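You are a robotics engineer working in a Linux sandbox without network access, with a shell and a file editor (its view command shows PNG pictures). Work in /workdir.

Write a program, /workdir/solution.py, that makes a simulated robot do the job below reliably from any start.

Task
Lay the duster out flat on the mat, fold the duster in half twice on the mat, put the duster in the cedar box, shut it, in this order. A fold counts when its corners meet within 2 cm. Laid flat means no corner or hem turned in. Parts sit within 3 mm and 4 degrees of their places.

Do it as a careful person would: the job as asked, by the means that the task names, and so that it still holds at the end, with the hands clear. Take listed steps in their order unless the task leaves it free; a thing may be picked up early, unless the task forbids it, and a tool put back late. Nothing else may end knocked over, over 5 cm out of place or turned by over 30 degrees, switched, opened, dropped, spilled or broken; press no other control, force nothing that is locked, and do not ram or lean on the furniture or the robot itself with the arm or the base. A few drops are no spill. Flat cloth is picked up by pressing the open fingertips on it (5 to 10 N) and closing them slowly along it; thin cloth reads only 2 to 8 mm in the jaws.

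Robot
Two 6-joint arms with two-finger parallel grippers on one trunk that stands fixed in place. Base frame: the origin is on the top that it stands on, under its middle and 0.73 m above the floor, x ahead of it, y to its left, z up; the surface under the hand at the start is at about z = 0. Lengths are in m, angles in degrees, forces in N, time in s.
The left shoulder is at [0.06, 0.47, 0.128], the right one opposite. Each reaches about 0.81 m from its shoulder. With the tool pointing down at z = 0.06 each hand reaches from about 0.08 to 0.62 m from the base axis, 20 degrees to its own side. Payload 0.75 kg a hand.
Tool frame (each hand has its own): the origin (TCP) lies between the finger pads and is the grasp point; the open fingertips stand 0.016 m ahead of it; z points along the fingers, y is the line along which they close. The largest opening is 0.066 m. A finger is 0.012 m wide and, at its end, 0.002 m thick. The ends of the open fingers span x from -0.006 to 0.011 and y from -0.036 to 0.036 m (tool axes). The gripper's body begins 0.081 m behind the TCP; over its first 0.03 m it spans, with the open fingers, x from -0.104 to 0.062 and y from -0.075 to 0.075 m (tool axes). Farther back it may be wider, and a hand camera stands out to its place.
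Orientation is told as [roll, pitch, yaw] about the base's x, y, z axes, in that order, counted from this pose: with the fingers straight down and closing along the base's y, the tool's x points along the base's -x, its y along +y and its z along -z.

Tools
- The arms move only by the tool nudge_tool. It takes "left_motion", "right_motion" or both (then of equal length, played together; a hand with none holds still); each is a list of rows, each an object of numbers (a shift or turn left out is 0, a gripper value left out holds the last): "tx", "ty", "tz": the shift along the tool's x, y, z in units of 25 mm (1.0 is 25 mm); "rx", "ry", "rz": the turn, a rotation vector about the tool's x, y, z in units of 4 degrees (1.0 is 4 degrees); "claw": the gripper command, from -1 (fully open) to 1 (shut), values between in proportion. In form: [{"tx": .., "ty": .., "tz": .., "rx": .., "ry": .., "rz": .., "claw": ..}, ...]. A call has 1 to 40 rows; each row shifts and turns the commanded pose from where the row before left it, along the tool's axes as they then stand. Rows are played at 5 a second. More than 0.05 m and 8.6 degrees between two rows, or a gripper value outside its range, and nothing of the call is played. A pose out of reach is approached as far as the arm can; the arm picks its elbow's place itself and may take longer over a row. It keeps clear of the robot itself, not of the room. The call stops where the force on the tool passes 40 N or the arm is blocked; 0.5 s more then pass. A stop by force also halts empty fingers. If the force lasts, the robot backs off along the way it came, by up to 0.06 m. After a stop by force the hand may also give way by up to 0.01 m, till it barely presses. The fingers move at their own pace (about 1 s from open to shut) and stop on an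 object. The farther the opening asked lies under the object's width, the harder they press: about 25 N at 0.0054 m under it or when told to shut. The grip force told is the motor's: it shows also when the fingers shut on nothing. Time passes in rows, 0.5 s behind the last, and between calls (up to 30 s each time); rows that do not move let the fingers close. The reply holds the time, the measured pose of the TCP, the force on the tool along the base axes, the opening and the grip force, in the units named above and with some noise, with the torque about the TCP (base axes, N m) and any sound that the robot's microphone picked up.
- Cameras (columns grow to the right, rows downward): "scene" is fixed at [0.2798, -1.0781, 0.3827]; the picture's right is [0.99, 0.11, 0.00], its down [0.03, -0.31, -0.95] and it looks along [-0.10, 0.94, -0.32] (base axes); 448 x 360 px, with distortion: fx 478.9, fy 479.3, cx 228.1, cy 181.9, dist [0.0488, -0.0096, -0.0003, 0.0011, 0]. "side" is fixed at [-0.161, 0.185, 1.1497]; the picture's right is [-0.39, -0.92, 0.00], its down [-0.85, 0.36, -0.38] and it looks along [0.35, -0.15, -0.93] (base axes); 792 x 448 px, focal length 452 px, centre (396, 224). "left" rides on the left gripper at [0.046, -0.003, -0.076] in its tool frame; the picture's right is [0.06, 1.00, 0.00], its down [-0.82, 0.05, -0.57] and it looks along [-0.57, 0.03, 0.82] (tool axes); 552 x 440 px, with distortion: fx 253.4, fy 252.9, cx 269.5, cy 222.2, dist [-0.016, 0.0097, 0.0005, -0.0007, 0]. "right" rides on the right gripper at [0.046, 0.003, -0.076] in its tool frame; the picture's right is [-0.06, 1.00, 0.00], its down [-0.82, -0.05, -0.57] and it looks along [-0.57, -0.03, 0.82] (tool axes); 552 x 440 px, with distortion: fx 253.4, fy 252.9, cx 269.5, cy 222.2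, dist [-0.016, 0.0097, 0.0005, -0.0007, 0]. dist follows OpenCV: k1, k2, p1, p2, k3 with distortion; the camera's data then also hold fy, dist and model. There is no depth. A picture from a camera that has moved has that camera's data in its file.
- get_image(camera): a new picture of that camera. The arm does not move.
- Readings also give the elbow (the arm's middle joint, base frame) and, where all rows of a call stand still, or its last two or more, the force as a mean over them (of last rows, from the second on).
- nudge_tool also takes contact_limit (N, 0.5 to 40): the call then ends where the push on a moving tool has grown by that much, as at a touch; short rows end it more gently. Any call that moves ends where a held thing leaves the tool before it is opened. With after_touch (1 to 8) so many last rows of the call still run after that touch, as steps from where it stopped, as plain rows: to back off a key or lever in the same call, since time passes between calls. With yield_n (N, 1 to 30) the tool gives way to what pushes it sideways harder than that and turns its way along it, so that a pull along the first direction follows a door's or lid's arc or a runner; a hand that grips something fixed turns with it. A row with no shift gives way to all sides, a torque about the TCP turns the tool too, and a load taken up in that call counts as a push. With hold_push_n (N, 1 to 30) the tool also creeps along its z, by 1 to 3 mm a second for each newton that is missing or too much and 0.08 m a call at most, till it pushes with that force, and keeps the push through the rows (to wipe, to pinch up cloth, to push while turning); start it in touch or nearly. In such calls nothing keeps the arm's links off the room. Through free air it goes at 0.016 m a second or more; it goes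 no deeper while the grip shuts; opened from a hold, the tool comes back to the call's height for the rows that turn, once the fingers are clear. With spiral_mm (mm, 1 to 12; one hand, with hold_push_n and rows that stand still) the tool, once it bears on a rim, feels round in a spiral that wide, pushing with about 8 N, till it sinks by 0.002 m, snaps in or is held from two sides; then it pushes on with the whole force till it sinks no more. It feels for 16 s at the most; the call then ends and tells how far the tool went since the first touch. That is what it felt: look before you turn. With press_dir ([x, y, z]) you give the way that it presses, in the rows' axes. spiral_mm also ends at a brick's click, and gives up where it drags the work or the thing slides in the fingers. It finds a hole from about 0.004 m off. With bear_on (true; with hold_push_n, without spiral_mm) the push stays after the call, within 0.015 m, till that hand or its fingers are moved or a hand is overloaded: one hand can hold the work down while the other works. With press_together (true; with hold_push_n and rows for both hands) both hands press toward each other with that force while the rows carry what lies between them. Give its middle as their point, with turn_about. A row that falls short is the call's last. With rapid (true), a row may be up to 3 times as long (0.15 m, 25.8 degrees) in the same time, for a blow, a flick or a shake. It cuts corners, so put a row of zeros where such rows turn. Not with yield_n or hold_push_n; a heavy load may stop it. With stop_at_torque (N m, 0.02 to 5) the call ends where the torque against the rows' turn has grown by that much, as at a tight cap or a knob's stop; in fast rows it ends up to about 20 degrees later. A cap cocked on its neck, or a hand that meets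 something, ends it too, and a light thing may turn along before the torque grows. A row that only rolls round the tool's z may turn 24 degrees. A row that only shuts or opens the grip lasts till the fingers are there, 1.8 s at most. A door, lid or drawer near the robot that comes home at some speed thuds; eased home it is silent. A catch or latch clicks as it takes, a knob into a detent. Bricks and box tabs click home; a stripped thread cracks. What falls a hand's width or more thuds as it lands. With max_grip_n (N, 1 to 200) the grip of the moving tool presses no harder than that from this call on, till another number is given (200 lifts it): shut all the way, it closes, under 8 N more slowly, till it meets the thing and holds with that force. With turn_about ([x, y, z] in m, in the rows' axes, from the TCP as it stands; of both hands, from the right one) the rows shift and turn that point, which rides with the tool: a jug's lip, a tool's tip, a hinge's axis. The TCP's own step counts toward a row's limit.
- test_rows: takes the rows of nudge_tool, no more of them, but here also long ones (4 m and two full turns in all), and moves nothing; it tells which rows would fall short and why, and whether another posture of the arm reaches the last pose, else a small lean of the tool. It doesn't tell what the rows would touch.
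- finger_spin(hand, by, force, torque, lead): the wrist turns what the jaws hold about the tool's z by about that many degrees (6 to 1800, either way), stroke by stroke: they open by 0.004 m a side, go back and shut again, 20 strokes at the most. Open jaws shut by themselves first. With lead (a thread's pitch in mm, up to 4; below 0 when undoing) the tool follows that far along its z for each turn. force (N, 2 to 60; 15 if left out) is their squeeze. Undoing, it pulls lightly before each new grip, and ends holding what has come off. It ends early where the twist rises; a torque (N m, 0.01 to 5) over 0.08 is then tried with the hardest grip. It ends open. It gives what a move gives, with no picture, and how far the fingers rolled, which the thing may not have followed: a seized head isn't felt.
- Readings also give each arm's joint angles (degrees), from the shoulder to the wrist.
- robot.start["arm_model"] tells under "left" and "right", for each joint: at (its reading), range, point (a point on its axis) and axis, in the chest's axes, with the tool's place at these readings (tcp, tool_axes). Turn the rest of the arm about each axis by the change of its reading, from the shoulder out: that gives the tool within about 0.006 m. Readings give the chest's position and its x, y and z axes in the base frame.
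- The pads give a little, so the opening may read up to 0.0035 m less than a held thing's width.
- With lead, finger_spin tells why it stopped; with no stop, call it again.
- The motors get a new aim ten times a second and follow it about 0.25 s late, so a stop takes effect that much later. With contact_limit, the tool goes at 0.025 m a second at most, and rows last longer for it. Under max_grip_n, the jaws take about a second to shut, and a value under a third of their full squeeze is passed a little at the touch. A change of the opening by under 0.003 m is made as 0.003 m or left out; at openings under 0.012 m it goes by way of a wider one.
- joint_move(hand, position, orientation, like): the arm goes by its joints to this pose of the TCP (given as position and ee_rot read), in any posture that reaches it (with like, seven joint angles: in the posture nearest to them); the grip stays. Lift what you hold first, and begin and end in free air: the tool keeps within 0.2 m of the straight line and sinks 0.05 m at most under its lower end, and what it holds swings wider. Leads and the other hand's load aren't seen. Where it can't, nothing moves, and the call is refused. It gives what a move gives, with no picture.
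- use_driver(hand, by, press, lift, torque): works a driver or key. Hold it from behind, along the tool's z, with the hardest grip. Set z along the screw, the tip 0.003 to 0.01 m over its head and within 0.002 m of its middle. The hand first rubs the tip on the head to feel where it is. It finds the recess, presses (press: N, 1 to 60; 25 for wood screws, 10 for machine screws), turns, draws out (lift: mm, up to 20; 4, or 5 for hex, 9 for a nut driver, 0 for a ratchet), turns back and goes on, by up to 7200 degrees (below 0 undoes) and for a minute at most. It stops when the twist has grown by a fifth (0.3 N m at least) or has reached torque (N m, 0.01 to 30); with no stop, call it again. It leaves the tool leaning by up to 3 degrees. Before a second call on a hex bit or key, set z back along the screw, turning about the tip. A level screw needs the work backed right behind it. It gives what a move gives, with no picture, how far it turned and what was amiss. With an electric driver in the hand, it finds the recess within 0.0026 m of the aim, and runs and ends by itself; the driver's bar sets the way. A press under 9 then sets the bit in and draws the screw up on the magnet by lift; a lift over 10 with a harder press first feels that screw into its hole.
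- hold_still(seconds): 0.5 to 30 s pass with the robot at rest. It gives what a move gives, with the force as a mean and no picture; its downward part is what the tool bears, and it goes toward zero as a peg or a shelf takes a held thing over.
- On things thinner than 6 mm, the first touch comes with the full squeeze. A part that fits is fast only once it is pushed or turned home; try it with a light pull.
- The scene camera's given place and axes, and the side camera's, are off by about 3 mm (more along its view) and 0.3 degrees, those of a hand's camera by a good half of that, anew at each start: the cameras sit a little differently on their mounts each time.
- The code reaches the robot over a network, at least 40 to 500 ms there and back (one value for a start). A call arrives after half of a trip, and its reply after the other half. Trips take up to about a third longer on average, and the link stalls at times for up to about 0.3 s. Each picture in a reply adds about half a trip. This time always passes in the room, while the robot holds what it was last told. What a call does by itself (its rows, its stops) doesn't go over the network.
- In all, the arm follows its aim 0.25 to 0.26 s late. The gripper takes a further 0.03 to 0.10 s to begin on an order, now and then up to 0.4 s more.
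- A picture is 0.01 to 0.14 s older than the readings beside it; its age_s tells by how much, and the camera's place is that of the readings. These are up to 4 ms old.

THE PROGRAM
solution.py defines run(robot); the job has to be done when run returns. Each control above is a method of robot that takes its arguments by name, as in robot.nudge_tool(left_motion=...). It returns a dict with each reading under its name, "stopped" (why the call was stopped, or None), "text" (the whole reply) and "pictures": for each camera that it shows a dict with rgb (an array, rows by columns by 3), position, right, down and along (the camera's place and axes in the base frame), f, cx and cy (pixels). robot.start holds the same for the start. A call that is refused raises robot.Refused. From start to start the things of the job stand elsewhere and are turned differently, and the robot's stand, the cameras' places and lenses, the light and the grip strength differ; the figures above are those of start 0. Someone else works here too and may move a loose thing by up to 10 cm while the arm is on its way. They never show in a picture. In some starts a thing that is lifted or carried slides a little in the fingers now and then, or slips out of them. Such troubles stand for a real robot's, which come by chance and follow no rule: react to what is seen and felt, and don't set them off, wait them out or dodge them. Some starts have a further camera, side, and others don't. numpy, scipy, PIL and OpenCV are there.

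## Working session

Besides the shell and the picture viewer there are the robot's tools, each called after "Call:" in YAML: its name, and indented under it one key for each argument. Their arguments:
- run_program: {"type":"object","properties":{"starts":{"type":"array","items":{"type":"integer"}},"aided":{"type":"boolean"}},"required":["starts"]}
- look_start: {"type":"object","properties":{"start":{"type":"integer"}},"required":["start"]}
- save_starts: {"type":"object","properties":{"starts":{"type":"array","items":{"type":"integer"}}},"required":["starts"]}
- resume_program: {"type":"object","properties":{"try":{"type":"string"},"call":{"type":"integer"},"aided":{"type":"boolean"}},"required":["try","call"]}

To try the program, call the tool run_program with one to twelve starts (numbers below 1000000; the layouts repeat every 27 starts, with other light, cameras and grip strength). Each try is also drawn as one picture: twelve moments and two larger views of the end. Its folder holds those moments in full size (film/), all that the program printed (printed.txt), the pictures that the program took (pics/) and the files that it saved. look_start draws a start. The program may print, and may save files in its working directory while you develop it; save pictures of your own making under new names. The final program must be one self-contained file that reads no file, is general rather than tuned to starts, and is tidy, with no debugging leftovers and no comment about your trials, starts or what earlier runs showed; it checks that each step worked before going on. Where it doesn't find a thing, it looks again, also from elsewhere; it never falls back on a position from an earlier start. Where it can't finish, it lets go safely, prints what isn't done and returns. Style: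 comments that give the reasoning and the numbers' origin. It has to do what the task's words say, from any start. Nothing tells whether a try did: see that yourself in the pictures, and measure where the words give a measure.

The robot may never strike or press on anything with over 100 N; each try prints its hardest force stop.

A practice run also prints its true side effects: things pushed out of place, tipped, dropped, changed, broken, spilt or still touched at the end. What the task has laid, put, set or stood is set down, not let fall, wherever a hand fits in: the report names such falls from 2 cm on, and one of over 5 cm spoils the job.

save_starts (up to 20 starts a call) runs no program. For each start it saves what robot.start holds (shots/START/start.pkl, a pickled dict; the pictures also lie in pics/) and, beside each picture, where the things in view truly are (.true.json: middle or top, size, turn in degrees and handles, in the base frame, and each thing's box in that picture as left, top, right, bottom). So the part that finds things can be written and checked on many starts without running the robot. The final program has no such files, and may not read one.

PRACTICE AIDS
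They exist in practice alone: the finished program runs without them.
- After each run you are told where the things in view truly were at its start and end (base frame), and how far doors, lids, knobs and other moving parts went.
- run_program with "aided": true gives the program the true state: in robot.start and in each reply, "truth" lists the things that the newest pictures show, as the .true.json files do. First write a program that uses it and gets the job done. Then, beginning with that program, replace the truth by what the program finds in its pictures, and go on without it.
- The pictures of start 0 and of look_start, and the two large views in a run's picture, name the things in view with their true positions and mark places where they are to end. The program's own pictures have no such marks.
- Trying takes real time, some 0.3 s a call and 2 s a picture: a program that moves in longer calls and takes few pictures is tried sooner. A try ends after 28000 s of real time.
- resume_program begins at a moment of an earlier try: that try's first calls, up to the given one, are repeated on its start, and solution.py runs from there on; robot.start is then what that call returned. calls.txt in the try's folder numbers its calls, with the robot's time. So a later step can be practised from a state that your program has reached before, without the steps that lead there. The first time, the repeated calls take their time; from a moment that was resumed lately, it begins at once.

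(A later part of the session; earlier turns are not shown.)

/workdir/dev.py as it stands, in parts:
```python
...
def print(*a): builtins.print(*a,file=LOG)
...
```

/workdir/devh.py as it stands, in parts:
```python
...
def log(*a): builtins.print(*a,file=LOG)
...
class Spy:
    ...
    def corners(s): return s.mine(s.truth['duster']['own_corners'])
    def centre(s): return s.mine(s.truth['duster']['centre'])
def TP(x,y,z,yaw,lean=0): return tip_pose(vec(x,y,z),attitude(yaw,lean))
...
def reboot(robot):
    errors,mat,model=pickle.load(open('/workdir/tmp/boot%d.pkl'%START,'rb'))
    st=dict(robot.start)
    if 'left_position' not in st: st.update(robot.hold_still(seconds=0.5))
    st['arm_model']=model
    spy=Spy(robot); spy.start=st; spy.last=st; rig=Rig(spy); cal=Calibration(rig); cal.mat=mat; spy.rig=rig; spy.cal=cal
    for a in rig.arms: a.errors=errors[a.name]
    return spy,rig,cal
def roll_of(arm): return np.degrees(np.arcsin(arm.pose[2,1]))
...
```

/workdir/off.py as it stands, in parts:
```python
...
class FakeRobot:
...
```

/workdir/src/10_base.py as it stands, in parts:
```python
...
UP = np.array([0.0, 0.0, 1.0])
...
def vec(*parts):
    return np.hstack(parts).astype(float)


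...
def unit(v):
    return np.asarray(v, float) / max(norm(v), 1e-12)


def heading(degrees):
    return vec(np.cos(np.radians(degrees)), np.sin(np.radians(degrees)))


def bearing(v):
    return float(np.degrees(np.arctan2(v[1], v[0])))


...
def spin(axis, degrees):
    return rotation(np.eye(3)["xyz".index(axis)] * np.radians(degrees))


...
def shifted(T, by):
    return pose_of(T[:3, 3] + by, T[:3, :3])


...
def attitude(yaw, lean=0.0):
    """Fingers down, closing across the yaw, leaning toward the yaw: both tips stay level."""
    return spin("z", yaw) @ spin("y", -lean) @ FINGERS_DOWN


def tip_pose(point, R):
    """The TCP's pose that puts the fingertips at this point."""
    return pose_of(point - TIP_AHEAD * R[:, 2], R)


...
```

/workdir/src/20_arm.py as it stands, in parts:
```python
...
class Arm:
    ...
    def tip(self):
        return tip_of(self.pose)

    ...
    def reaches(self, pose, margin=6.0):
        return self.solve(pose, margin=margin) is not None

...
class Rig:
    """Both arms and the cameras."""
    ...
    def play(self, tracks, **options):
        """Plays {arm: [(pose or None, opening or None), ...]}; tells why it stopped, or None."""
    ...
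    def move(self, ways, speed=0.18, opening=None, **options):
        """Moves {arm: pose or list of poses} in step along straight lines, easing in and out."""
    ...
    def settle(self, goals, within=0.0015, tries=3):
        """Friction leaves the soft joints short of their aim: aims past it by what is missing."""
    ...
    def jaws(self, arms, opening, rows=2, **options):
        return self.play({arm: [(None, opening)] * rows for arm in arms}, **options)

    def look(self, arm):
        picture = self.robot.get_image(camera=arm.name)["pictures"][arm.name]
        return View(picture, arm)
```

```bash
cd /workdir; cat src/30_view.py src/40_mat.py
```

```text
# ---------------------------------------------------------------- pictures

def sample(image, pixels):
    """The image's values at an array of (column, row) places; NaN outside of it."""
    flat = pixels.reshape(-1, 2).astype(np.float32)
    count = len(flat)
    flat = np.vstack([flat, np.zeros((-count % 1000, 2), np.float32)]).reshape(-1, 1000, 2)
    values = cv2.remap(image, flat, None, cv2.INTER_LINEAR, borderValue=(np.nan,) * 3)
    return values.reshape(-1, *image.shape[2:])[:count].reshape(pixels.shape[:-1] + image.shape[2:])


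def disc(radius):
    return cv2.getStructuringElement(cv2.MORPH_ELLIPSE, (2 * radius + 1,) * 2)


def grow(mask, radius):
    return cv2.dilate(mask.astype(np.uint8), disc(radius)) > 0


def shrink(mask, radius):
    return ~grow(~mask, radius)


def blur(image, sigma):
    return cv2.GaussianBlur(image.astype(np.float32), (0, 0), sigma)


class View:
    """A picture with its camera's true pose."""

    def __init__(self, picture, arm=None):
        self.rgb = blur(picture["rgb"], 0.7)
        self.focal = vec(picture["f"], picture.get("fy", picture["f"]))
        self.middle = vec(picture["cx"], picture["cy"])
        self.distortion = vec(picture.get("dist", np.zeros(5)))
        left, _, right = np.linalg.svd(np.array([picture[k] for k in ("right", "down", "along")]).T)
        self.told = self.pose = pose_of(picture["position"], left @ right)
        self.arm = arm
        if arm is not None:
            self.angles = arm.angles
            self.pose = arm.camera_pose(self.angles, self.told)

    def project(self, points, pose=None):
        pose = self.pose if pose is None else pose
        q = (points - pose[:3, 3]) @ pose[:3, :3]
        x, y = (q[..., i] / np.maximum(q[..., 2], 1e-3) for i in (0, 1))
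        r2 = np.minimum(x * x + y * y, 3.0)     # the lens model holds within the picture only
        k1, k2, p1, p2, k3 = self.distortion
        k = 1 + r2 * (k1 + r2 * (k2 + r2 * k3))
        bent = np.stack([x * k + 2 * p1 * x * y + p2 * (r2 + 2 * x * x),
                         y * k + 2 * p2 * x * y + p1 * (r2 + 2 * y * y)], -1)
        pixels = np.clip(bent * self.focal + self.middle, -1e4, 1e4)
        return np.where(q[..., 2:] > 1e-3, pixels, -1e4)

    def rays(self, pixels):
        """Directions in the camera's own axes."""
        K = np.array([[self.focal[0], 0, self.middle[0]], [0, self.focal[1], self.middle[1]], [0, 0, 1]])
        flat = cv2.undistortPoints(np.asarray(pixels, float).reshape(-1, 1, 2), K, self.distortion)
        return np.c_[flat.reshape(-1, 2), np.ones(len(flat))]

    def on_level(self, pixels, height=0.0):
        return hit_level(self.pose, self.rays(pixels), height)


def hit_level(pose, rays, height=0.0):
    """Where a camera's rays meet the level at this height."""
    rays = rays @ pose[:3, :3].T
    return pose[:3, 3] + rays * ((height - pose[2, 3]) / np.minimum(rays[:, 2:], -1e-3))


class Chart:
    """A square map of the bench seen from above: rows run along x and columns along y."""

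    def __init__(self, middle, size, cell):
        self.cell = cell
        self.origin = np.asarray(middle[:2], float) - size / 2
        steps = np.arange(round(size / cell) + 1) * cell
        self.places = self.origin + np.stack(np.meshgrid(steps, steps, indexing="ij"), -1)

    def draw(self, view, image, height=0.0, pose=None):
        points = np.dstack([self.places, np.full(self.places.shape[:2], height)])
        return sample(image.astype(np.float32), view.project(points, pose))

    def at(self, layer, places):
        return sample(layer.astype(np.float32), ((places - self.origin) / self.cell)[..., ::-1])
# ---------------------------------------------------------------- the mat as a yardstick

# The cutting mat is 0.40 m square, with light lines every 40 mm and a dark rim 8 mm wide.
MAT_SIZE = 0.40
MAT_LINES = np.arange(-4, 5) * 0.04
MAT_RIM = MAT_SIZE / 2 - 0.004


def mat_marks():
    """Points on the lines, clear of their crossings: place, normal, and +1 if light, -1 if dark."""
    along = vec(np.add.outer(MAT_LINES[:-1], [0.012, 0.028]).ravel(), -0.172, 0.172)
    marks = [(np.roll([offset, spot], axis), np.roll([1, 0], axis), 1 if abs(offset) < MAT_RIM else -1)
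             for axis in (0, 1) for offset in vec(MAT_LINES, -MAT_RIM, MAT_RIM) for spot in along]
    places, normals, signs = (np.array(column, float) for column in zip(*marks))
    return np.pad(places, ((0, 0), (0, 1))), np.pad(normals, ((0, 0), (0, 1))), signs


def grey_shades(view):
    """Log brightness, without the black fingers and the warm-coloured cloth and wood."""
    rgb = blur(view.rgb, 1.2)
    brightest = rgb.max(2)
    black = brightest < 0.27 * np.percentile(brightest, 80)
    warm = rgb[..., 0] - rgb[..., 2] > 0.35 * brightest
    return np.where(grow(black | warm, 1), np.nan, np.log(view.rgb.mean(2) + 4)).astype(np.float32)


def grid_attitude(view, shades):
    """The camera's true attitude and the grid's yaw, from lines that must cross at right angles."""
    lines = cv2.createLineSegmentDetector(scale=1.0, quant=0.7).detect(view.rgb.mean(2).astype(np.uint8))[0]
    if lines is None:
        return None
    ends = lines.reshape(-1, 2, 2)
    lengths = np.linalg.norm(ends[:, 0] - ends[:, 1], axis=1)
    clear = np.where(grow(np.isnan(shades), 3), np.nan, 0).astype(np.float32)
    steep = (view.rays(ends.mean(1)) @ view.pose[:3, :3].T)[:, 2] < -0.5
    keep = (lengths > 10) & np.isfinite(sample(clear, ends.mean(1))) & steep
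    if keep.sum() < 20:
        return None
    planes = np.cross(view.rays(ends[keep, 0]), view.rays(ends[keep, 1])) @ view.pose[:3, :3].T
    best = (0.0, None, None)
    for tilt in np.radians(np.mgrid[-10:10.1:0.5, -10:10.1:0.5].reshape(2, -1).T):
        turn = rotation(vec(tilt, 0))
        level = planes @ turn.T
        fourfold = np.exp(4j * np.arctan2(level[:, 1], level[:, 0]))
        mean = np.sum(lengths[keep] * fourfold)
        for width in (0.4, 0.1):
            agree = lengths[keep] / (1 + (np.angle(fourfold / mean) / width) ** 2)
            mean = np.sum(agree * fourfold)
        if agree.sum() > best[0]:
            best = (agree.sum(), turn @ view.pose[:3, :3], np.degrees(np.angle(mean)) / 4)
    return best[1:]


def rough_mat_fit(view, shades, mat=None):
    """The camera's pose over the mat to some millimetres, by sliding the grid over a top view."""
    found = grid_attitude(view, shades)
    if found is None:
        return None
    R, yaw = found
    if mat is not None:
        yaw = bearing(mat[:3, 0]) + wrap(yaw - bearing(mat[:3, 0]), 90)
    # The hand is turned about its fingertips, which the readings place well.
    tcp = view.arm.pose[:3, 3]
    camera = pose_of(tcp + R @ view.pose[:3, :3].T @ (view.pose[:3, 3] - tcp), R)
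    camera = pose_of(np.zeros(3), spin("z", -yaw)) @ camera
    chart = Chart(camera[:3, 3], 1.3, 0.002)
    top = chart.draw(view, shades, pose=camera)
    places, normals, signs = mat_marks()
    score = 0
    for axis in (0, 1):
        for sign, reach, most in ((1, 3, 0.08), (-1, 4, 0.3)):
            ridge = np.minimum(*(sign * (top - np.roll(top, by, axis)) for by in (reach, -reach)))
            ridge = blur(np.clip(np.nan_to_num(ridge), 0, most), 2.0)
            comb = np.zeros((201, 201), np.float32)
            cells = np.round(places[(normals[:, axis] > 0) & (signs == sign), :2] / chart.cell).astype(int)
            comb[tuple(cells.T + 100)] = 1
            score = score + cv2.filter2D(ridge - blur(ridge, 10), -1, comb, borderType=cv2.BORDER_CONSTANT)
    if mat is not None:
        expected = spin("z", -yaw)[:2, :2] @ mat[:2, 3]
        score = np.where(np.linalg.norm(chart.places - expected, axis=2) < 0.07, score, -1)
    middle = chart.places[np.unravel_index(np.argmax(score), score.shape)]
    return shifted(camera, -vec(middle, 0))


def fine_mat_fit(view, shades, camera, reaches=(0.012, 0.008, 0.004, 0.003)):
    """Fits the camera's pose over the mat to the lines; gives it and its covariance, or None."""
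    places, normals, signs = mat_marks()
    beside = np.where(signs > 0, 0.005, 0.008)[:, None, None] * normals[:, None]
    for reach in reaches:
        offsets = np.arange(-reach, reach + 1e-6, 0.0005)
        probes = places[:, None] + normals[:, None] * offsets[:, None]
        on, before, behind = (sample(shades, view.project(probes + k * beside, camera)) for k in (0, -1, 1))
        ridge = np.minimum((on - before) * signs[:, None], (on - behind) * signs[:, None])
        whole = np.isfinite(ridge).all(1)
        ridge = cv2.GaussianBlur(np.nan_to_num(ridge), (5, 1), 0)
        peak, height = ridge.argmax(1), ridge.max(1)
        seen = whole & (height > np.where(signs > 0, 0.03, 0.12)) & (peak > 0) & (peak < len(offsets) - 1)
        if min(np.sum(seen & (normals[:, axis] > 0)) for axis in (0, 1)) < 15:
            return None
        near_peak = np.abs(np.arange(len(offsets)) - peak[:, None]) < 8
        weights = (np.clip(ridge - 0.6 * height[:, None], 0, None) * near_peak)[seen]
        found = places[seen] + normals[seen] * (weights @ offsets / weights.sum(1))[:, None]
        rays = view.rays(view.project(found, camera))
        # 0.4 pixels, as they fall on the mat.
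        distance = np.linalg.norm(places[seen] - camera[:3, 3], axis=1)
        spread = 0.4 * distance ** 2 / camera[2, 3] / view.focal[0] + 0.0002

        def misses(change):
            hits = hit_level(camera @ pose_of(change[:3], rotation(change[3:])), rays)
            return ((hits - places[seen]) * normals[seen]).sum(1) / spread

        fit = least_squares(misses, np.zeros(6), loss="soft_l1")
        camera = camera @ pose_of(fit.x[:3], rotation(fit.x[3:]))
    # A grid that is one line off loses a rim; a bad fit leaves most marks off their lines.
    rim_shown = whole & (signs < 0)
    if np.median(np.abs(fit.fun)) > 0.4 or np.sum(seen & (signs < 0)) < max(8, 0.6 * rim_shown.sum()):
        return None
    return camera, np.linalg.inv(fit.jac.T @ fit.jac)


class Calibration:
    """Finds the mat and the arms' errors together, from the hand cameras' views of its grid."""

    def __init__(self, rig):
        self.rig = rig
        self.mat = None
        self.sights = []

    def count(self, arm):
        return sum(view.arm is arm for view, _, _ in self.sights)

    def add(self, view):
        shades = grey_shades(view)
        fit = None
        if self.count(view.arm) >= 3:
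            fit = fine_mat_fit(view, shades, inverse(self.mat) @ view.pose)
        if fit is None:
            camera = rough_mat_fit(view, shades, self.mat)
            fit = camera is not None and fine_mat_fit(view, shades, camera)
        if not fit:
            return False
        camera, covariance = fit
        if self.mat is None:
            rough = view.pose @ inverse(camera)
            self.mat = pose_of(vec(rough[:2, 3], 0), spin("z", bearing(rough[:3, 0])))
        # Play in the gears adds about 0.4 mm and 0.07 degrees that no fixed offset explains.
        covariance = covariance + np.diag(vec([0.0004] * 3, np.radians([0.07] * 3)) ** 2)
        self.sights.append((view, camera, np.linalg.cholesky(np.linalg.inv(covariance)).T))
        self.solve()
        view.pose = view.arm.camera_pose(view.angles, view.told)
        return True

    def solve(self):
        arms = self.rig.arms

        def unpack(x):
            errors = dict(zip(arms, x[3:].reshape(2, -1) * ERROR_SPREAD))
            return pose_of(vec(x[:2] * 0.01, 0), spin("z", x[2])), errors

        def misses(x):
            mat, errors = unpack(x)
            parts = [x[3:]]
            for view, camera, weight in self.sights:
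                miss = inverse(mat @ camera) @ view.arm.camera_pose(view.angles, view.told, errors[view.arm])
                parts.append(weight @ vec(miss[:3, 3], rotvec_of(miss[:3, :3])))
            return np.concatenate(parts)

        guess = vec(self.mat[:2, 3] / 0.01, bearing(self.mat[:3, 0]), *(arm.errors / ERROR_SPREAD for arm in arms))
        fit = least_squares(misses, guess, loss="soft_l1", f_scale=2.5, max_nfev=8)
        self.mat, errors = unpack(fit.x)
        for arm in arms:
            arm.errors = errors[arm]
        self.misses = np.abs(fit.fun[len(guess) - 3:]).reshape(-1, 6).max(1)
```

```bash
cd /workdir; cat devh.py exp.py build.py off.py mont.py show.sh; ls runs runs/007_start0 runs/007_start0/*|head -80
```

```text
import os, pickle, builtins, time
np.set_printoptions(precision=4,suppress=True,linewidth=200)
LOG=open('log.txt','a',buffering=1)
def log(*a): builtins.print(*a,file=LOG)
START=int(os.getcwd().split('start')[-1].split('_')[0])
class Spy:
    """wraps the robot: logs every call and keeps pictures"""
    def __init__(s,robot): s.r=robot; s.start=robot.start; s.Refused=robot.Refused; s.n=0; s.calls=0; s.truth={t['name']:t for t in robot.start.get('truth',[])}; s.last=robot.start; s.rig=None; s.cal=None; s.tag=''
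    def __getattr__(s,name):
        def call(**kw):
            r=getattr(s.r,name)(**kw); s.calls+=1
            for t in r.get('truth',[]): s.truth[t['name']]=t
            if name=='get_image':
                s.n+=1
                pickle.dump(dict(cam=kw['camera'],pic=r['pictures'][kw['camera']],read={k:v for k,v in s.last.items() if k not in('pictures','truth')},truth=dict(s.truth),tag=s.tag,
                    errors={a.name:a.errors for a in s.rig.arms},mat=s.cal.mat if s.cal else None),open('look%03d.pkl'%s.n,'wb'))
                d=s.truth.get('duster'); log(' #%d look %d %s'%(s.calls,s.n,kw['camera']),s.tag,(d['own_corners'],d['lies_open'],d['top_z']) if d else '')
            elif 'left_position' in r:
                s.last=r
                for h in('left','right'):
                    if h+'_motion' in kw or kw.get('hand')==h:
                        log(' #%d t%.1f'%(s.calls,r['t']),h[0],len(kw.get(h+'_motion',[])),r[h+'_position'],r[h+'_ee_rot'],'F',r.get(h+'_mean force',r[h+'_ft_force']),'w',r[h+'_width'],r[h+'_finger_force'],{k:v for k,v in kw.items() if 'motion' not in k} or '',(r['stopped'] or '')[:110],[l[:150] for l in r['text'].split('\n') if 'short' in l or 'sound' in l or 'heard' in l] or '')
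            return r
        return call
    def mine(s,P):
        return (np.asarray(P,float)-[0.158,-0.131,0])@(spin('z',wrap(bearing(s.cal.mat[:3,0]),90))).T+s.cal.mat[:3,3]
    def corners(s): return s.mine(s.truth['duster']['own_corners'])
    def centre(s): return s.mine(s.truth['duster']['centre'])
def TP(x,y,z,yaw,lean=0): return tip_pose(vec(x,y,z),attitude(yaw,lean))
def boot(robot):
    spy=Spy(robot); rig=Rig(spy); cal=Calibration(rig); spy.rig=rig; spy.cal=cal; L,R=rig.left,rig.right
    for T in [TP(0.24,-0.22,0.24,20,-25),TP(0.20,-0.16,0.2,110,-10),TP(0.27,-0.12,0.08,60,10),TP(0.2,-0.2,0.1,-20,0),TP(0.2,-0.3,0.16,50,20)]:
        rig.move({R:T}); log('cal',cal.add(rig.look(R)))
    rig.move({R:TP(0.3,-0.36,0.2,20,-15),L:TP(0.3,0.2,0.24,-90,-10)})
    for T in [None,TP(0.18,0.18,0.2,-80,15),TP(0.22,0.02,0.12,-140,0),TP(0.2,0.0,0.08,-70,15),TP(0.22,0.02,0.13,0,-10)]:
        if T is not None: rig.move({L:T})
        log('cal',cal.add(rig.look(L)))
    log('misses',cal.misses,'mat',cal.mat[:2,3]); 
    for a in rig.arms: log(a.name,np.round(np.degrees(a.errors[:6]),1),np.round(a.errors[6:12]*1000,1))
    rig.move({L:TP(0.3,0.25,0.2,-60,0)})
    pickle.dump(({a.name:a.errors for a in rig.arms},cal.mat,robot.start['arm_model']),open('/workdir/tmp/boot%d.pkl'%START,'wb'))
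    return spy,rig,cal
def reboot(robot):
    errors,mat,model=pickle.load(open('/workdir/tmp/boot%d.pkl'%START,'rb'))
    st=dict(robot.start)
    if 'left_position' not in st: st.update(robot.hold_still(seconds=0.5))
    st['arm_model']=model
    spy=Spy(robot); spy.start=st; spy.last=st; rig=Rig(spy); cal=Calibration(rig); cal.mat=mat; spy.rig=rig; spy.cal=cal
    for a in rig.arms: a.errors=errors[a.name]
    return spy,rig,cal
def roll_of(arm): return np.degrees(np.arcsin(arm.pose[2,1]))
def pinch(rig,arm,xy,yaw,w=0.04,push=7,lean=0,roll=0,n=10,hover=0.03,grip=None):
    Rm=attitude(yaw,lean)@spin('x',roll); T=lambda z: tip_pose(vec(xy[:2],z),Rm)
    rig.move({arm:[T(max(hover+0.03,0.6*arm.tip[2])),T(hover)]},opening=w); rig.settle({arm:T(hover)})
    rig.move({arm:shifted(arm.aim,-UP*(hover+0.015))},speed=0.03,contact_limit=4)
    a=(arm.tip-vec(xy[:2],0),roll_of(arm))
    kw=dict(max_grip_n=grip) if grip else {}
    rig.play({arm:[(None,w)]*4+[(None,x) for x in np.linspace(w,0,n+1)[1:]]+[(None,0)]*2},hold_push_n=push,**kw)
    b=(arm.tip-vec(xy[:2],0),roll_of(arm),arm.width)
    log('PINCH',arm.name,'w',w,'push',push,'lean',lean,'roll',roll,'touch',np.round(a[0]*1000,1),round(a[1],2),'shut',np.round(b[0]*1000,1),round(b[1],2),'width',b[2])
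def lift(rig,arm,h=0.04):
    rig.move({arm:shifted(arm.aim,UP*h)},speed=0.06); log('LIFT width',arm.width); return arm.width>0.0008
def run(robot):
    spy,rig,cal=boot(robot); L,R=rig.left,rig.right
    for w,ins in [(0.04,0.035),(0.06,0.045),(0.066,0.06)]:
        rig.look(R); c=spy.corners()[2]; u=unit((spy.centre()-c)[:2]); xy=c[:2]+ins*u; yaw=bearing(-u)-90
        pinch(rig,R,xy,yaw,w); rig.look(R)
        if lift(rig,R): break
    print('held',w,R.width)
    rig.move({R:[TP(0.25,-0.25,0.05,0),TP(0.26,0.02,0.04,0),TP(0.26,0.02,0.012,0)]},speed=0.12)
    rig.jaws([R],0.04,5)
    rig.move({R:[TP(0.26,0.02,0.08,0),TP(0.25,-0.17,0.25,0,-20)]},opening=0.066); rig.look(R)
import sys,glob
def lib(upto='99'): return '\n\n'.join(open(f).read() for f in sorted(glob.glob('/workdir/src/[0-9]*.py')) if f.split('/')[-1][:2]<=upto)
if __name__=='__main__':
    s=lib(sys.argv[1] if len(sys.argv)>1 else '99')
    for f in sys.argv[2:]: s+='\n\n'+open(f).read()
    open('/workdir/solution.py','w').write(s); compile(s,'solution.py','exec')
# offline access to the library
import build, pickle, glob, sys, time, warnings, json
exec(build.lib(),globals())
np.set_printoptions(precision=4,suppress=True,linewidth=180)
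class FakeRobot:
    def __init__(s,start): s.start=start
import sys, cv2, numpy as np
def mont(files, out, cols=3, scale=1.0, labels=None):
    ims=[]
    for i,f in enumerate(files):
        im=cv2.imread(f) if isinstance(f,str) else f.copy()
        if im is None: im=np.zeros((100,100,3),np.uint8)
        if scale!=1: im=cv2.resize(im,None,fx=scale,fy=scale,interpolation=cv2.INTER_AREA if scale<1 else cv2.INTER_CUBIC)
        lab=labels[i] if labels else (f[-28:] if isinstance(f,str) else str(i))
        cv2.putText(im,str(lab),(4,14),0,0.45,(0,255,255),1)
        ims.append(im)
    H=max(i.shape[0] for i in ims);W=max(i.shape[1] for i in ims)
    rows=(len(ims)+cols-1)//cols
    M=np.zeros((rows*H,cols*W,3),np.uint8)
    for i,im in enumerate(ims):
        r,c=divmod(i,cols);M[r*H:r*H+im.shape[0],c*W:c*W+im.shape[1]]=im
    cv2.imwrite(out,M)
if __name__=='__main__':
    mont(sys.argv[4:],sys.argv[1],int(sys.argv[2]),float(sys.argv[3]))
#!/bin/bash
# show.sh RUNDIR [cols] [scale] [filter]
d=$1; python3 mont.py tmp/a.png ${2:-4} ${3:-0.85} $(ls $d/pics/*.png | grep -v '/000_' | grep -E "${4:-.}")
runs/007_start0/calls.txt
runs/007_start0/film.png
runs/007_start0/log.txt
runs/007_start0/look001.pkl
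runs/007_start0/look002.pkl
runs/007_start0/look003.pkl
runs/007_start0/look004.pkl
runs/007_start0/look005.pkl
runs/007_start0/look006.pkl
runs/007_start0/look007.pkl
runs/007_start0/look008.pkl
runs/007_start0/look009.pkl
runs/007_start0/look010.pkl
runs/007_start0/look011.pkl
runs/007_start0/look012.pkl
runs/007_start0/look013.pkl
runs/007_start0/look014.pkl
runs/007_start0/look015.pkl
runs/007_start0/look016.pkl
runs/007_start0/look017.pkl
runs/007_start0/printed.txt
runs/007_start0/solution.py

runs:
003_start0
004_start0
005_start0
005_start1
005_start10
005_start11
005_start2
005_start3
005_start4
005_start5
005_start6
005_start7
005_start8
005_start9
006_start1
006_start2
006_start3
006_start4
007_start0
007_start1
007_start2
007_start3
007_start4
007_start5

runs/007_start0:
calls.txt
film
film.png
log.txt
look001.pkl
look002.pkl
look003.pkl
look004.pkl
look005.pkl
look006.pkl
look007.pkl
look008.pkl
look009.pkl
look010.pkl
look011.pkl
look012.pkl
look013.pkl
look014.pkl
look015.pkl
look016.pkl
look017.pkl
pics
printed.txt
solution.py

runs/007_start0/film:
00_0s.png
01_6s.png
02_22s.png
03_30s.png
```

```bash
cd /workdir; cat runs/007_start0/log.txt | cut -c1-260; ls runs/007_start0/film runs/007_start0/pics; cat runs/007_start0/calls.txt | cut -c1-200 | tail -30
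```

```text
 #1 t1.9 r 6 [0.2455, -0.219, 0.2534] [-0.3, 24.9, 19.3] F [-6.8, -7.3, -5.1] w 0.066 0.1   
 #2 look 1 right  ([[0.339, -0.611, 0.025], [0.289, -0.561, 0.018], [0.284, -0.347, 0.003], [0.419, -0.525, 0.023]], 0.36, 0.054)
cal True
 #3 t6.3 r 14 [0.204, -0.1563, 0.2131] [-1.2, 13.0, 109.2] F [4.2, 12.1, 3.4] w 0.066 0.0   
 #4 look 2 right  ([[0.339, -0.611, 0.025], [0.289, -0.561, 0.018], [0.284, -0.347, 0.003], [0.419, -0.525, 0.023]], 0.36, 0.054)
cal True
 #5 t9.7 r 9 [0.2681, -0.1218, 0.0981] [-2.2, -9.9, 61.1] F [0.8, 2.8, 4.5] w 0.066 0.1   
 #6 look 3 right  ([[0.339, -0.611, 0.025], [0.289, -0.561, 0.018], [0.284, -0.347, 0.003], [0.419, -0.525, 0.023]], 0.36, 0.054)
cal True
 #7 t14.1 r 13 [0.2039, -0.2003, 0.1116] [-0.7, -1.6, -21.6] F [4.4, 8.7, -0.5] w 0.066 0.1   
 #8 look 4 right  ([[0.339, -0.611, 0.025], [0.289, -0.561, 0.018], [0.284, -0.347, 0.003], [0.419, -0.525, 0.023]], 0.36, 0.054)
cal True
 #9 t17.8 r 12 [0.2008, -0.3064, 0.1735] [-0.8, -20.2, 48.0] F [1.9, 5.7, 2.5] w 0.066 0.1   
 #10 look 5 right  ([[0.339, -0.611, 0.025], [0.289, -0.561, 0.018], [0.284, -0.347, 0.003], [0.419, -0.525, 0.023]], 0.36, 0.054)
cal True
 #11 t22.4 l 14 [0.3002, 0.1966, 0.2536] [0.0, 10.6, -89.8] F [-6.3, 9.3, -7.2] w 0.066 0.1   
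 #11 t22.4 r 14 [0.3045, -0.3615, 0.2137] [-1.9, 14.9, 17.1] F [-7.3, -2.6, -4.2] w 0.066 0.1   
 #12 look 6 left  ([[0.339, -0.611, 0.025], [0.289, -0.561, 0.018], [0.284, -0.347, 0.003], [0.419, -0.525, 0.023]], 0.36, 0.054)
cal True
 #13 t25.5 l 6 [0.1838, 0.1789, 0.2115] [0.9, -15.0, -81.2] F [5.9, -9.5, 3.5] w 0.066 0.0   
 #14 look 7 left  ([[0.339, -0.611, 0.025], [0.289, -0.561, 0.018], [0.284, -0.347, 0.003], [0.419, -0.525, 0.023]], 0.36, 0.054)
cal True
 #15 t30.1 l 10 [0.2228, 0.0164, 0.131] [0.7, 0.0, -140.7] F [-4.8, 13.9, -3.3] w 0.066 0.1   
 #16 look 8 left  ([[0.339, -0.611, 0.025], [0.289, -0.561, 0.018], [0.284, -0.347, 0.003], [0.419, -0.525, 0.023]], 0.36, 0.054)
cal True
 #17 t34.5 l 11 [0.2015, 0.0003, 0.082] [0.6, -14.8, -71.4] F [5.4, -15.6, -1.2] w 0.066 0.0   
 #18 look 9 left  ([[0.339, -0.611, 0.025], [0.289, -0.561, 0.018], [0.284, -0.347, 0.003], [0.419, -0.525, 0.023]], 0.36, 0.054)
cal True
 #19 t39.1 l 12 [0.2247, 0.0169, 0.1399] [-0.8, 9.1, -1.6] F [-6.4, 14.8, -4.8] w 0.066 0.1   
 #20 look 10 left  ([[0.339, -0.611, 0.025], [0.289, -0.561, 0.018], [0.284, -0.347, 0.003], [0.419, -0.525, 0.023]], 0.36, 0.054)
cal True
misses [1.5066 1.3385 0.7542 0.985  0.5759 0.6082 0.5771 0.4145 0.652  1.2094] mat [ 0.1551 -0.1294]
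left [ 0.1  0.  -0.1 -0.4  1.5  1.4] [ 0.1  0.8  1.3 -1.7 -0.8 -1.3]
right [ 0.1 -0.2 -0.2  1.3  0.3 -2.7] [-0.1 -0.8 -1.6  0.4  0.4 -0.4]
 #21 t43.0 l 10 [0.3039, 0.2436, 0.2109] [0.2, -0.7, -61.2] F [8.5, -8.2, 2.7] w 0.066 0.0   
 #22 look 11 right  ([[0.339, -0.611, 0.025], [0.289, -0.561, 0.018], [0.284, -0.347, 0.003], [0.419, -0.525, 0.023]], 0.36, 0.054)
 #23 t45.3 r 7 [0.297, -0.3788, 0.0502] [-0.8, -0.3, 18.3] F [1.3, 0.6, 4.7] w 0.04 0.1   
 #24 t46.4 r 2 [0.2941, -0.3802, 0.046] [-0.8, 0.0, 18.3] F [1.6, -0.5, 5.4] w 0.04 0.0   
 #25 t48.8 r 10 [0.2948, -0.3812, 0.0175] [-0.7, 0.0, 18.3] F [-1.7, 0.4, 0.3] w 0.04 0.0 {'contact_limit': 4} stopped in row 8 (right hand): the force on the tool changed by as much as was asked; the commanded pose now l 
 #26 t53.9 r 16 [0.2963, -0.3802, 0.0174] [-1.0, -0.6, 18.4] F [0.02, 0.71, 10.55] w 0.0 20.4 {'hold_push_n': 7}  
PINCH right w 0.04 push 7 lean 0 roll 0 touch [ 0.2 -0.2  1.4] 0.25 shut [1.9 0.8 1.3] -0.09 width 0.0
 #27 look 12 right  ([[0.34, -0.611, 0.025], [0.288, -0.562, 0.014], [0.281, -0.368, 0.001], [0.415, -0.527, 0.024]], 0.37, 0.054)
 #28 t55.9 r 5 [0.2915, -0.383, 0.0487] [-1.1, 1.2, 18.3] F [0.1, 0.0, -6.7] w 0.0 19.7   
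LIFT width 0.0
 #29 look 13 right  ([[0.34, -0.611, 0.025], [0.288, -0.562, 0.015], [0.274, -0.343, 0.001], [0.415, -0.527, 0.024]], 0.39, 0.054)
 #30 t57.5 r 3 [0.2892, -0.3868, 0.0443] [-0.9, 0.5, 21.7] F [0.9, 0.5, 4.4] w 0.0595 0.0   
 #31 t58.5 r 2 [0.289, -0.3867, 0.0433] [-1.0, 0.7, 21.6] F [-4.9, -2.3, -0.6] w 0.0595 0.0   
 #32 t59.6 r 2 [0.2907, -0.3862, 0.0444] [-1.1, 0.5, 21.9] F [3.1, 2.1, -1.8] w 0.0595 0.1   
 #33 t60.7 r 2 [0.2909, -0.3861, 0.0447] [-1.1, 0.4, 21.9] F [3.5, 0.7, -5.6] w 0.0595 0.0   
 #34 t62.1 r 10 [0.2913, -0.3858, 0.0431] [-1.1, 0.2, 21.9] F [2.9, 1.5, -6.5] w 0.0595 0.0 {'contact_limit': 4} stopped in row 3 (right hand): the force on the tool changed by as much as was asked; the commanded pose now l 
 #35 t66.0 r 16 [0.2934, -0.3842, 0.0204] [-1.1, -0.9, 21.8] F [1.11, 0.34, 3.91] w 0.0 18.5 {'hold_push_n': 7}  
PINCH right w 0.06 push 7 lean 0 roll 0 touch [ 0.5 -0.2 27. ] -0.06 shut [3.1 1.2 4.3] -0.2 width 0.0
 #36 look 14 right  ([[0.34, -0.611, 0.025], [0.288, -0.562, 0.015], [0.274, -0.343, 0.001], [0.415, -0.527, 0.024]], 0.39, 0.054)
 #37 t68.0 r 5 [0.2902, -0.3858, 0.0543] [-1.2, 0.2, 21.8] F [1.3, 1.2, -7.1] w 0.0 18.0   
LIFT width 0.0
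 #38 look 15 right  ([[0.34, -0.611, 0.025], [0.288, -0.562, 0.015], [0.274, -0.343, 0.001], [0.415, -0.527, 0.024]], 0.39, 0.054)
 #39 t69.6 r 3 [0.2972, -0.3992, 0.0469] [-1.0, 0.3, 21.7] F [1.0, 0.5, 4.4] w 0.066 0.0   
 #40 t72.0 r 10 [0.298, -0.3986, 0.0177] [-0.9, 0.0, 21.4] F [2.2, 0.3, -1.1] w 0.066 0.0 {'contact_limit': 4} stopped in row 9 (right hand): the force on the tool changed by as much as was asked; the commanded pose now l 
 #41 t82.3 r 16 [0.2983, -0.3975, 0.0173] [-0.8, -0.1, 21.9] F [-1.24, -0.12, 10.58] w 0.0057 3.8 {'hold_push_n': 7}  
PINCH right w 0.066 push 7 lean 0 roll 0 touch [1.7 0.5 1.6] 0.03 shut [2.  1.6 1.2] 0.12 width 0.0057
 #42 look 16 right  ([[0.329, -0.605, 0.031], [0.288, -0.562, 0.006], [0.288, -0.374, 0.011], [0.434, -0.498, 0.007]], 0.36, 0.055)
 #43 t84.3 r 5 [0.2925, -0.3998, 0.0492] [-0.8, 1.4, 21.9] F [0.1, 0.8, -6.7] w 0.0023 24.8   
LIFT width 0.0023
 #44 t89.2 r 21 [0.2659, 0.0122, 0.0205] [-1.7, -0.6, -2.3] F [-2.0, -5.4, 3.2] w 0.0023 24.9   
 #45 t91.3 r 5 [0.2662, 0.0133, 0.0199] [-1.4, -0.6, -2.4] F [1.02, 1.02, 3.73] w 0.0403 0.0   
 #46 t94.3 r 11 [0.2627, -0.1707, 0.2519] [-3.4, 19.7, -4.1] F [5.0, 5.9, -2.1] w 0.066 0.0   
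 #47 look 17 right  ([[0.232, -0.222, 0.003], [0.182, -0.171, 0.001], [0.24, 0.08, 0.003], [0.413, -0.113, 0.001]], 0.62, 0.035)
runs/007_start0/film:
00_0s.png
01_6s.png
02_22s.png
03_30s.png
04_39s.png
05_45s.png
06_60s.png
07_66s.png
08_72s.png
09_82s.png
10_94s.png
11_95s.png

runs/007_start0/pics:
000_left.json
000_left.png
000_right.json
000_right.png
000_scene.json
000_scene.png
000_side.json
000_side.png
002_right.json
002_right.png
005_right.json
005_right.png
007_right.json
007_right.png
010_right.json
010_right.png
012_right.json
012_right.png
015_left.json
015_left.png
017_left.json
017_left.png
020_left.json
020_left.png
022_left.json
022_left.png
025_left.json
025_left.png
027_right.json
027_right.png
034_right.json
034_right.png
036_right.json
036_right.png
045_right.json
045_right.png
047_right.json
047_right.png
053_right.json
053_right.png
060_right.json
060_right.png
18 34.7 s get_image
19 39.1 s nudge_tool
20 39.3 s get_image
21 43.0 s nudge_tool
22 43.1 s get_image
23 45.3 s nudge_tool
24 46.4 s nudge_tool
25 48.8 s nudge_tool
26 53.9 s nudge_tool
27 54.1 s get_image
28 55.9 s nudge_tool
29 56.1 s get_image
30 57.5 s nudge_tool
31 58.5 s nudge_tool
32 59.6 s nudge_tool
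33 60.7 s nudge_tool
34 62.1 s nudge_tool
35 66.0 s nudge_tool
36 66.2 s get_image
37 68.0 s nudge_tool
38 68.2 s get_image
39 69.6 s nudge_tool
40 72.0 s nudge_tool
41 82.3 s nudge_tool
42 82.5 s get_image
43 84.3 s nudge_tool
44 89.2 s nudge_tool
45 91.3 s nudge_tool
46 94.3 s nudge_tool
47 94.5 s get_image
```

View /workdir/runs/007_start0/film.png

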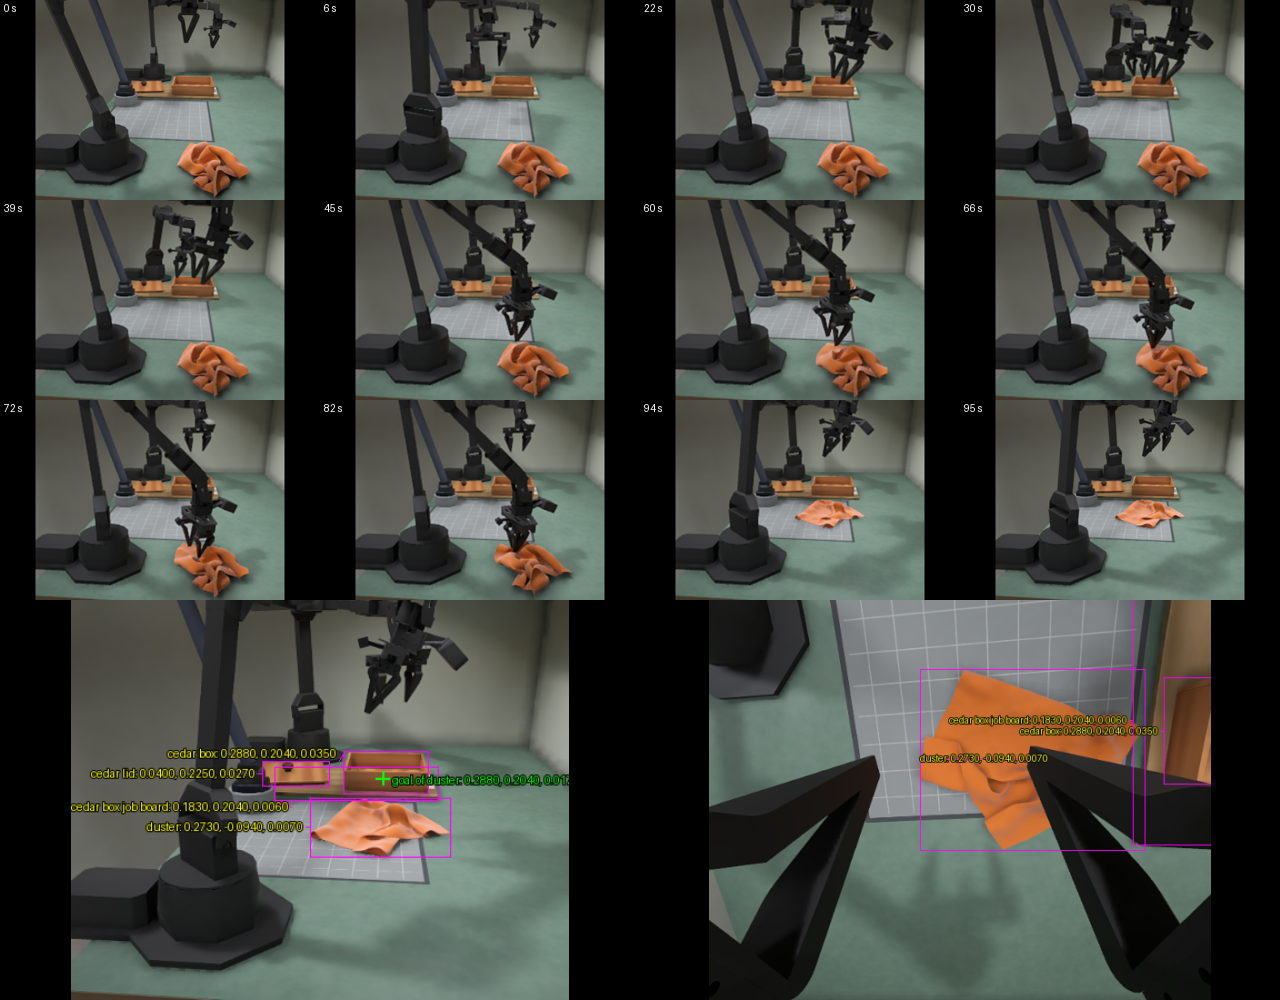

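```bash
cd /workdir; cat > tmp/reach.py <<'E'
import sys; sys.path.insert(0,'/workdir')
from off import *
st=pickle.load(open('/workdir/shots/0/start.pkl','rb'))
rig=Rig(FakeRobot(st)); L,R=rig.left,rig.right
print(np.degrees(L.limits).T)
for z in (0.0,0.15,0.25,0.32,0.4):
  out=[]
  for lean in (-20,0,15,30,45,60,80):
    ok=[r for r in np.arange(0.05,0.85,0.01) if R.reaches(tip_pose(vec(R.shoulder[:2]+r*heading(60),z),attitude(60,lean)))]
    out.append((lean,(round(min(ok),2),round(max(ok),2)) if ok else None))
  print(z,[(a,tuple(map(float,b)) if b else None) for a,b in out])
E
python3 tmp/reach.py; ls runs/004_start0/pics | grep png | tr '\n' ' '
```

```text
[[-175. -104.    2. -175. -105. -175.]
 [ 175.   70.  178.  175.  126.  175.]]
0.0 [(-20, (0.05, 0.52)), (0, (0.06, 0.59)), (15, (0.12, 0.65)), (30, (0.2, 0.7)), (45, (0.26, 0.74)), (60, (0.29, 0.76)), (80, (0.36, 0.75))]
0.15 [(-20, (0.05, 0.47)), (0, (0.05, 0.55)), (15, (0.05, 0.61)), (30, (0.05, 0.67)), (45, (0.11, 0.73)), (60, (0.16, 0.77)), (80, (0.3, 0.8))]
0.25 [(-20, (0.09, 0.36)), (0, (0.05, 0.5)), (15, (0.05, 0.56)), (30, (0.05, 0.62)), (45, (0.05, 0.69)), (60, (0.1, 0.74)), (80, (0.18, 0.79))]
0.32 [(-20, None), (0, (0.1, 0.42)), (15, (0.05, 0.5)), (30, (0.05, 0.57)), (45, (0.05, 0.64)), (60, (0.05, 0.71)), (80, (0.12, 0.77))]
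0.4 [(-20, None), (0, None), (15, (0.13, 0.41)), (30, (0.05, 0.5)), (45, (0.05, 0.58)), (60, (0.05, 0.65)), (80, (0.05, 0.73))]
000_left.png 000_right.png 000_scene.png 000_side.png 002_right.png 009_right.png 011_right.png 012_scene.png 014_scene.png 016_scene.png 017_left.png 018_side.png 020_scene.png 021_left.png 022_right.png 
```

```bash
cd /workdir; python3 mont.py tmp/a.png 3 1.0 runs/007_start0/pics/034_right.png runs/007_start0/pics/053_right.png runs/007_start0/pics/060_right.png runs/007_start0/film/09_82s.png runs/007_start0/film/11_95s.png runs/007_start0/pics/000_side.png
```

```text
(no output)
```

View /workdir/tmp/a.png

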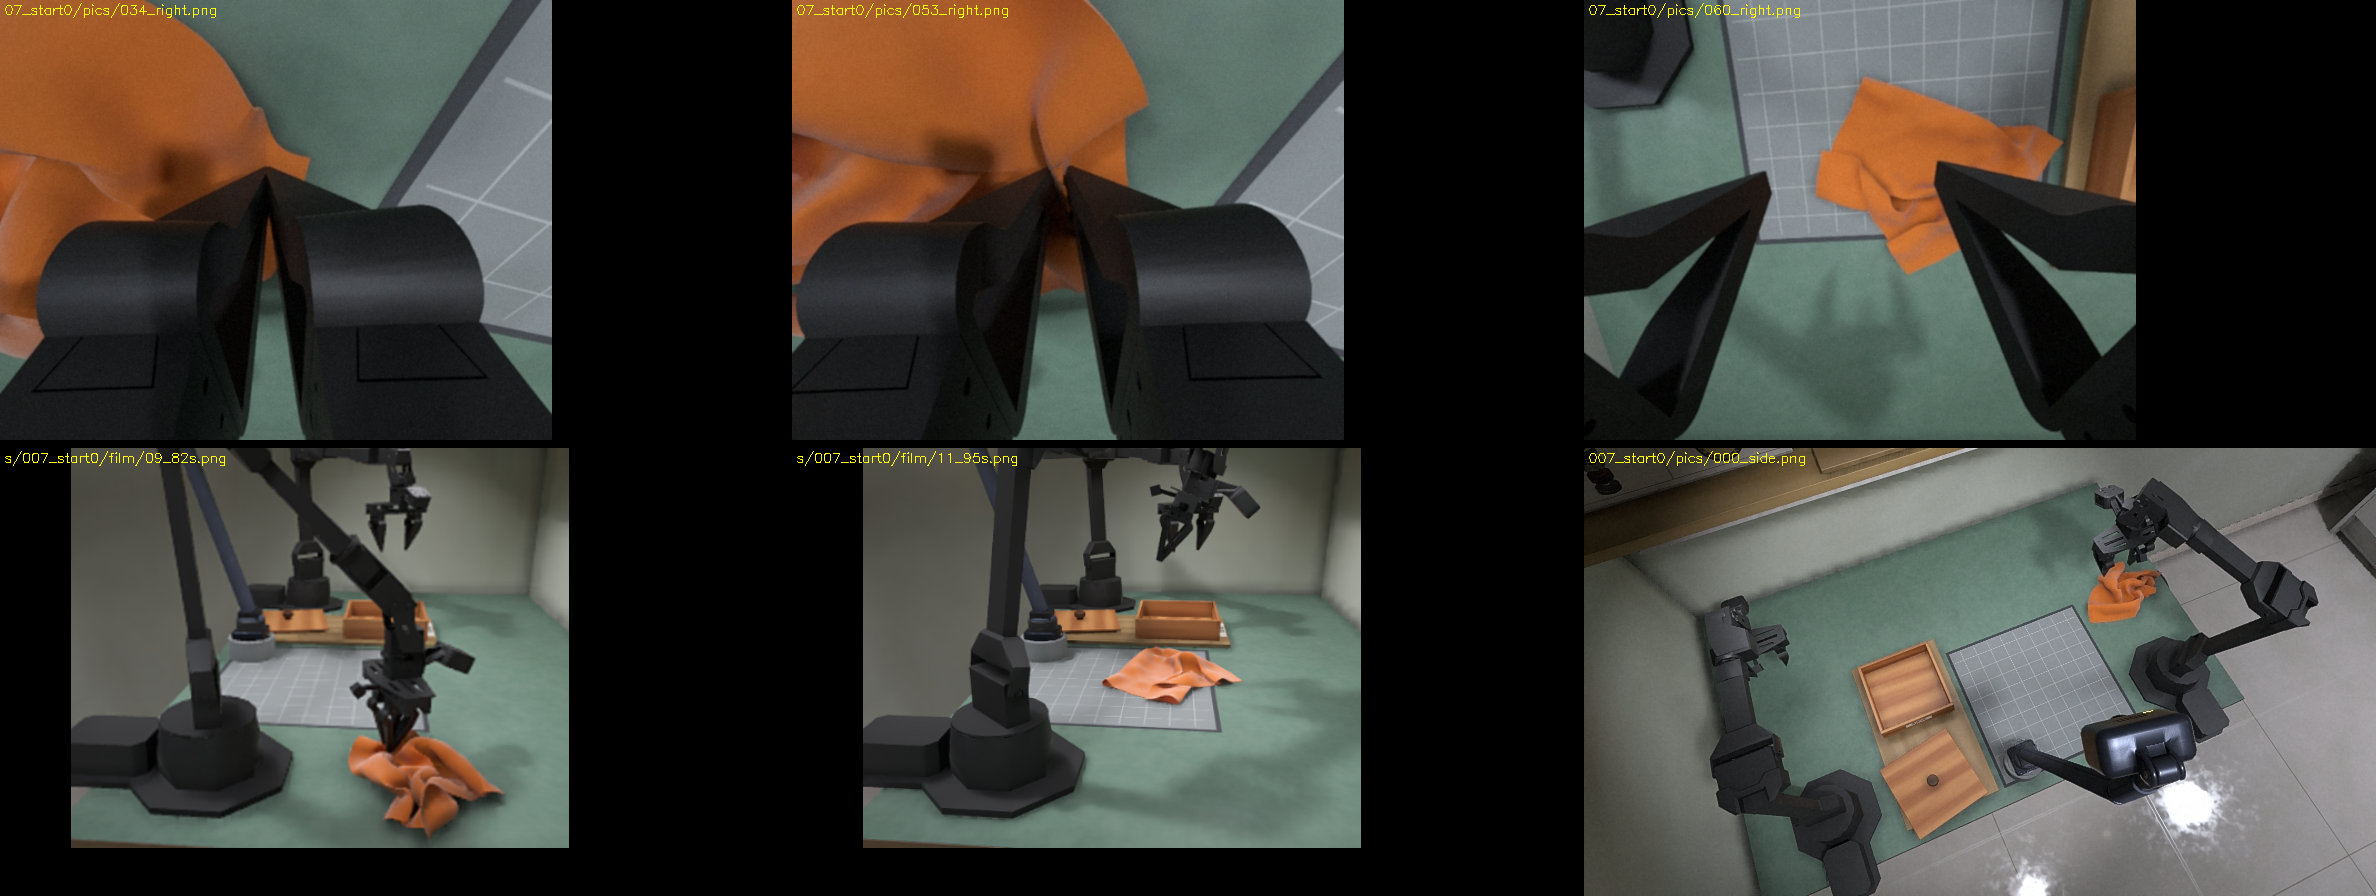

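```bash
cd /workdir; python3 - <<'E'
s=open('devh.py').read()
s=s[:s.index('def pinch(')]
s+='''def tip_at(arm,xy,z,R): return tip_pose(vec(xy[:2],z),R)
def pinch(rig,spots,w=0.06,push=7,n=10,hover=0.025,grip=None,depth=None,high=0.07,wait=3):
    """spots {arm:(xy,R)}"""
    T=lambda a,z: tip_pose(vec(spots[a][0][:2],z),spots[a][1])
    rig.move({a:[T(a,max(high,0.6*a.tip[2])),T(a,hover)] for a in spots},opening=w); rig.settle({a:T(a,hover) for a in spots},tries=1,within=0.002)
    rig.move({a:shifted(a.aim,-UP*(a.tip[2]+(depth or 0.002))) for a in spots},speed=0.04)
    pre={a:(a.tip-vec(spots[a][0][:2],0),roll_of(a),a.force[2]) for a in spots}
    kw=dict(max_grip_n=grip) if grip else {}
    if depth is None: kw['hold_push_n']=push
    rig.play({a:[(None,w)]*wait+[(None,x) for x in np.linspace(w,0,n+1)[1:]]+[(None,0)]*2 for a in spots},**kw)
    for a in spots: log('PINCH',a.name,'w',w,'push',push,'depth',depth,'touch',np.round(pre[a][0]*1000,1),round(pre[a][1],2),'Fz',pre[a][2],'shut',np.round((a.tip-vec(spots[a][0][:2],0))*1000,1),round(roll_of(a),2),'Fz',a.force[2],'width',a.width)
def lift(rig,arms,h=0.04):
    rig.move({a:shifted(a.aim,UP*h) for a in arms},speed=0.06); log('LIFT width',[a.width for a in arms]); return all(a.width>0.0008 for a in arms)
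def shot(spy,cam='scene',tag=''):
    spy.tag=tag; spy.get_image(camera=cam); spy.tag=''
'''
open('devh.py','w').write(s)
E
cat > exp.py <<'E'
def run(robot):
    spy,rig,cal=reboot(robot); L,R=rig.left,rig.right
    rig.look(R); c=spy.corners(); m=spy.centre()
    uL=heading(-90+8); uR=heading(28)
    uL=unit(unit((c[1]-c[2])[:2])+unit((c[3]-c[2])[:2])); uR=spin('z',-45)[:2,:2]@unit((c[2]-c[1])[:2])
    rig.move({R:TP(0.18,-0.2,0.1,bearing(uR))})
    pinch(rig,{L:(c[2][:2]+0.04*uL,attitude(bearing(uL))),R:(c[1][:2]+0.04*uR,attitude(bearing(uR)))},w=0.06)
    rig.look(L); rig.look(R)
    if not lift(rig,[L,R]): return
    y=-0.11; h=0.105
    def both(x,z,lean=0): return {L:TP(x,y+h,z,-45,lean),R:TP(x,y-h,z,45,lean)}
    rig.move(both(0.26,0.15,10),speed=0.12); shot(spy)
    rig.move(both(0.38,0.27,25),speed=0.12); shot(spy); shot(spy,'side')
    rig.move(both(0.30,0.15,10),speed=0.12); shot(spy)
    rig.move(both(0.2,0.05,0),speed=0.12); shot(spy)
    rig.move(both(0.11,0.012,0),speed=0.08); shot(spy)
    rig.jaws([L,R],0.04,5)
    rig.move(both(0.11,0.08,0))
    rig.move({L:TP(0.25,0.2,0.2,-60,0),R:TP(0.24,-0.17,0.25,0,-20)},opening=0.066); rig.look(R)
E
python3 build.py 40 devh.py exp.py
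```

```text
(no output)
```

Call:
resume_program:
  try: "007_start0"
  call: 46
  aided: true

```text
start 0: the program ran to its end; ended at 132 s after 24 calls; force stops 0; side effects: none; picture: runs/008_start0/film.png
truly, at the start (base frame, m): duster middle [0.336, -0.489, 0.015], its own corners [[0.339, -0.611, 0.025], [0.289, -0.561, 0.018], [0.284, -0.347, 0.003], [0.419, -0.525, 0.023]], 36% lying open; mat top [0.158, -0.131, 0.0], turned 90.0 degrees; duster box top [0.288, 0.204, 0.017], turned -180.0 degrees; cedar lid middle [0.04, 0.225, 0.027], turned -79.0 degrees; cedar box middle [0.288, 0.204, 0.035], turned -90.0 degrees; cedar box job board middle [0.183, 0.204, 0.006], turned -90.0 degrees
truly, at the end (base frame, m): duster middle [0.181, -0.137, 0.004], its own corners [[0.235, -0.312, 0.001], [0.179, -0.216, 0.001], [0.09, 0.016, 0.03], [0.333, -0.056, 0.002]], 74% lying open; mat top [0.158, -0.131, 0.0], turned 90.0 degrees; duster box top [0.288, 0.204, 0.017], turned -180.0 degrees; cedar lid middle [0.04, 0.225, 0.027], turned -79.0 degrees; cedar box middle [0.288, 0.204, 0.035], turned -90.0 degrees; cedar box job board middle [0.183, 0.204, 0.006], turned -90.0 degrees
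```

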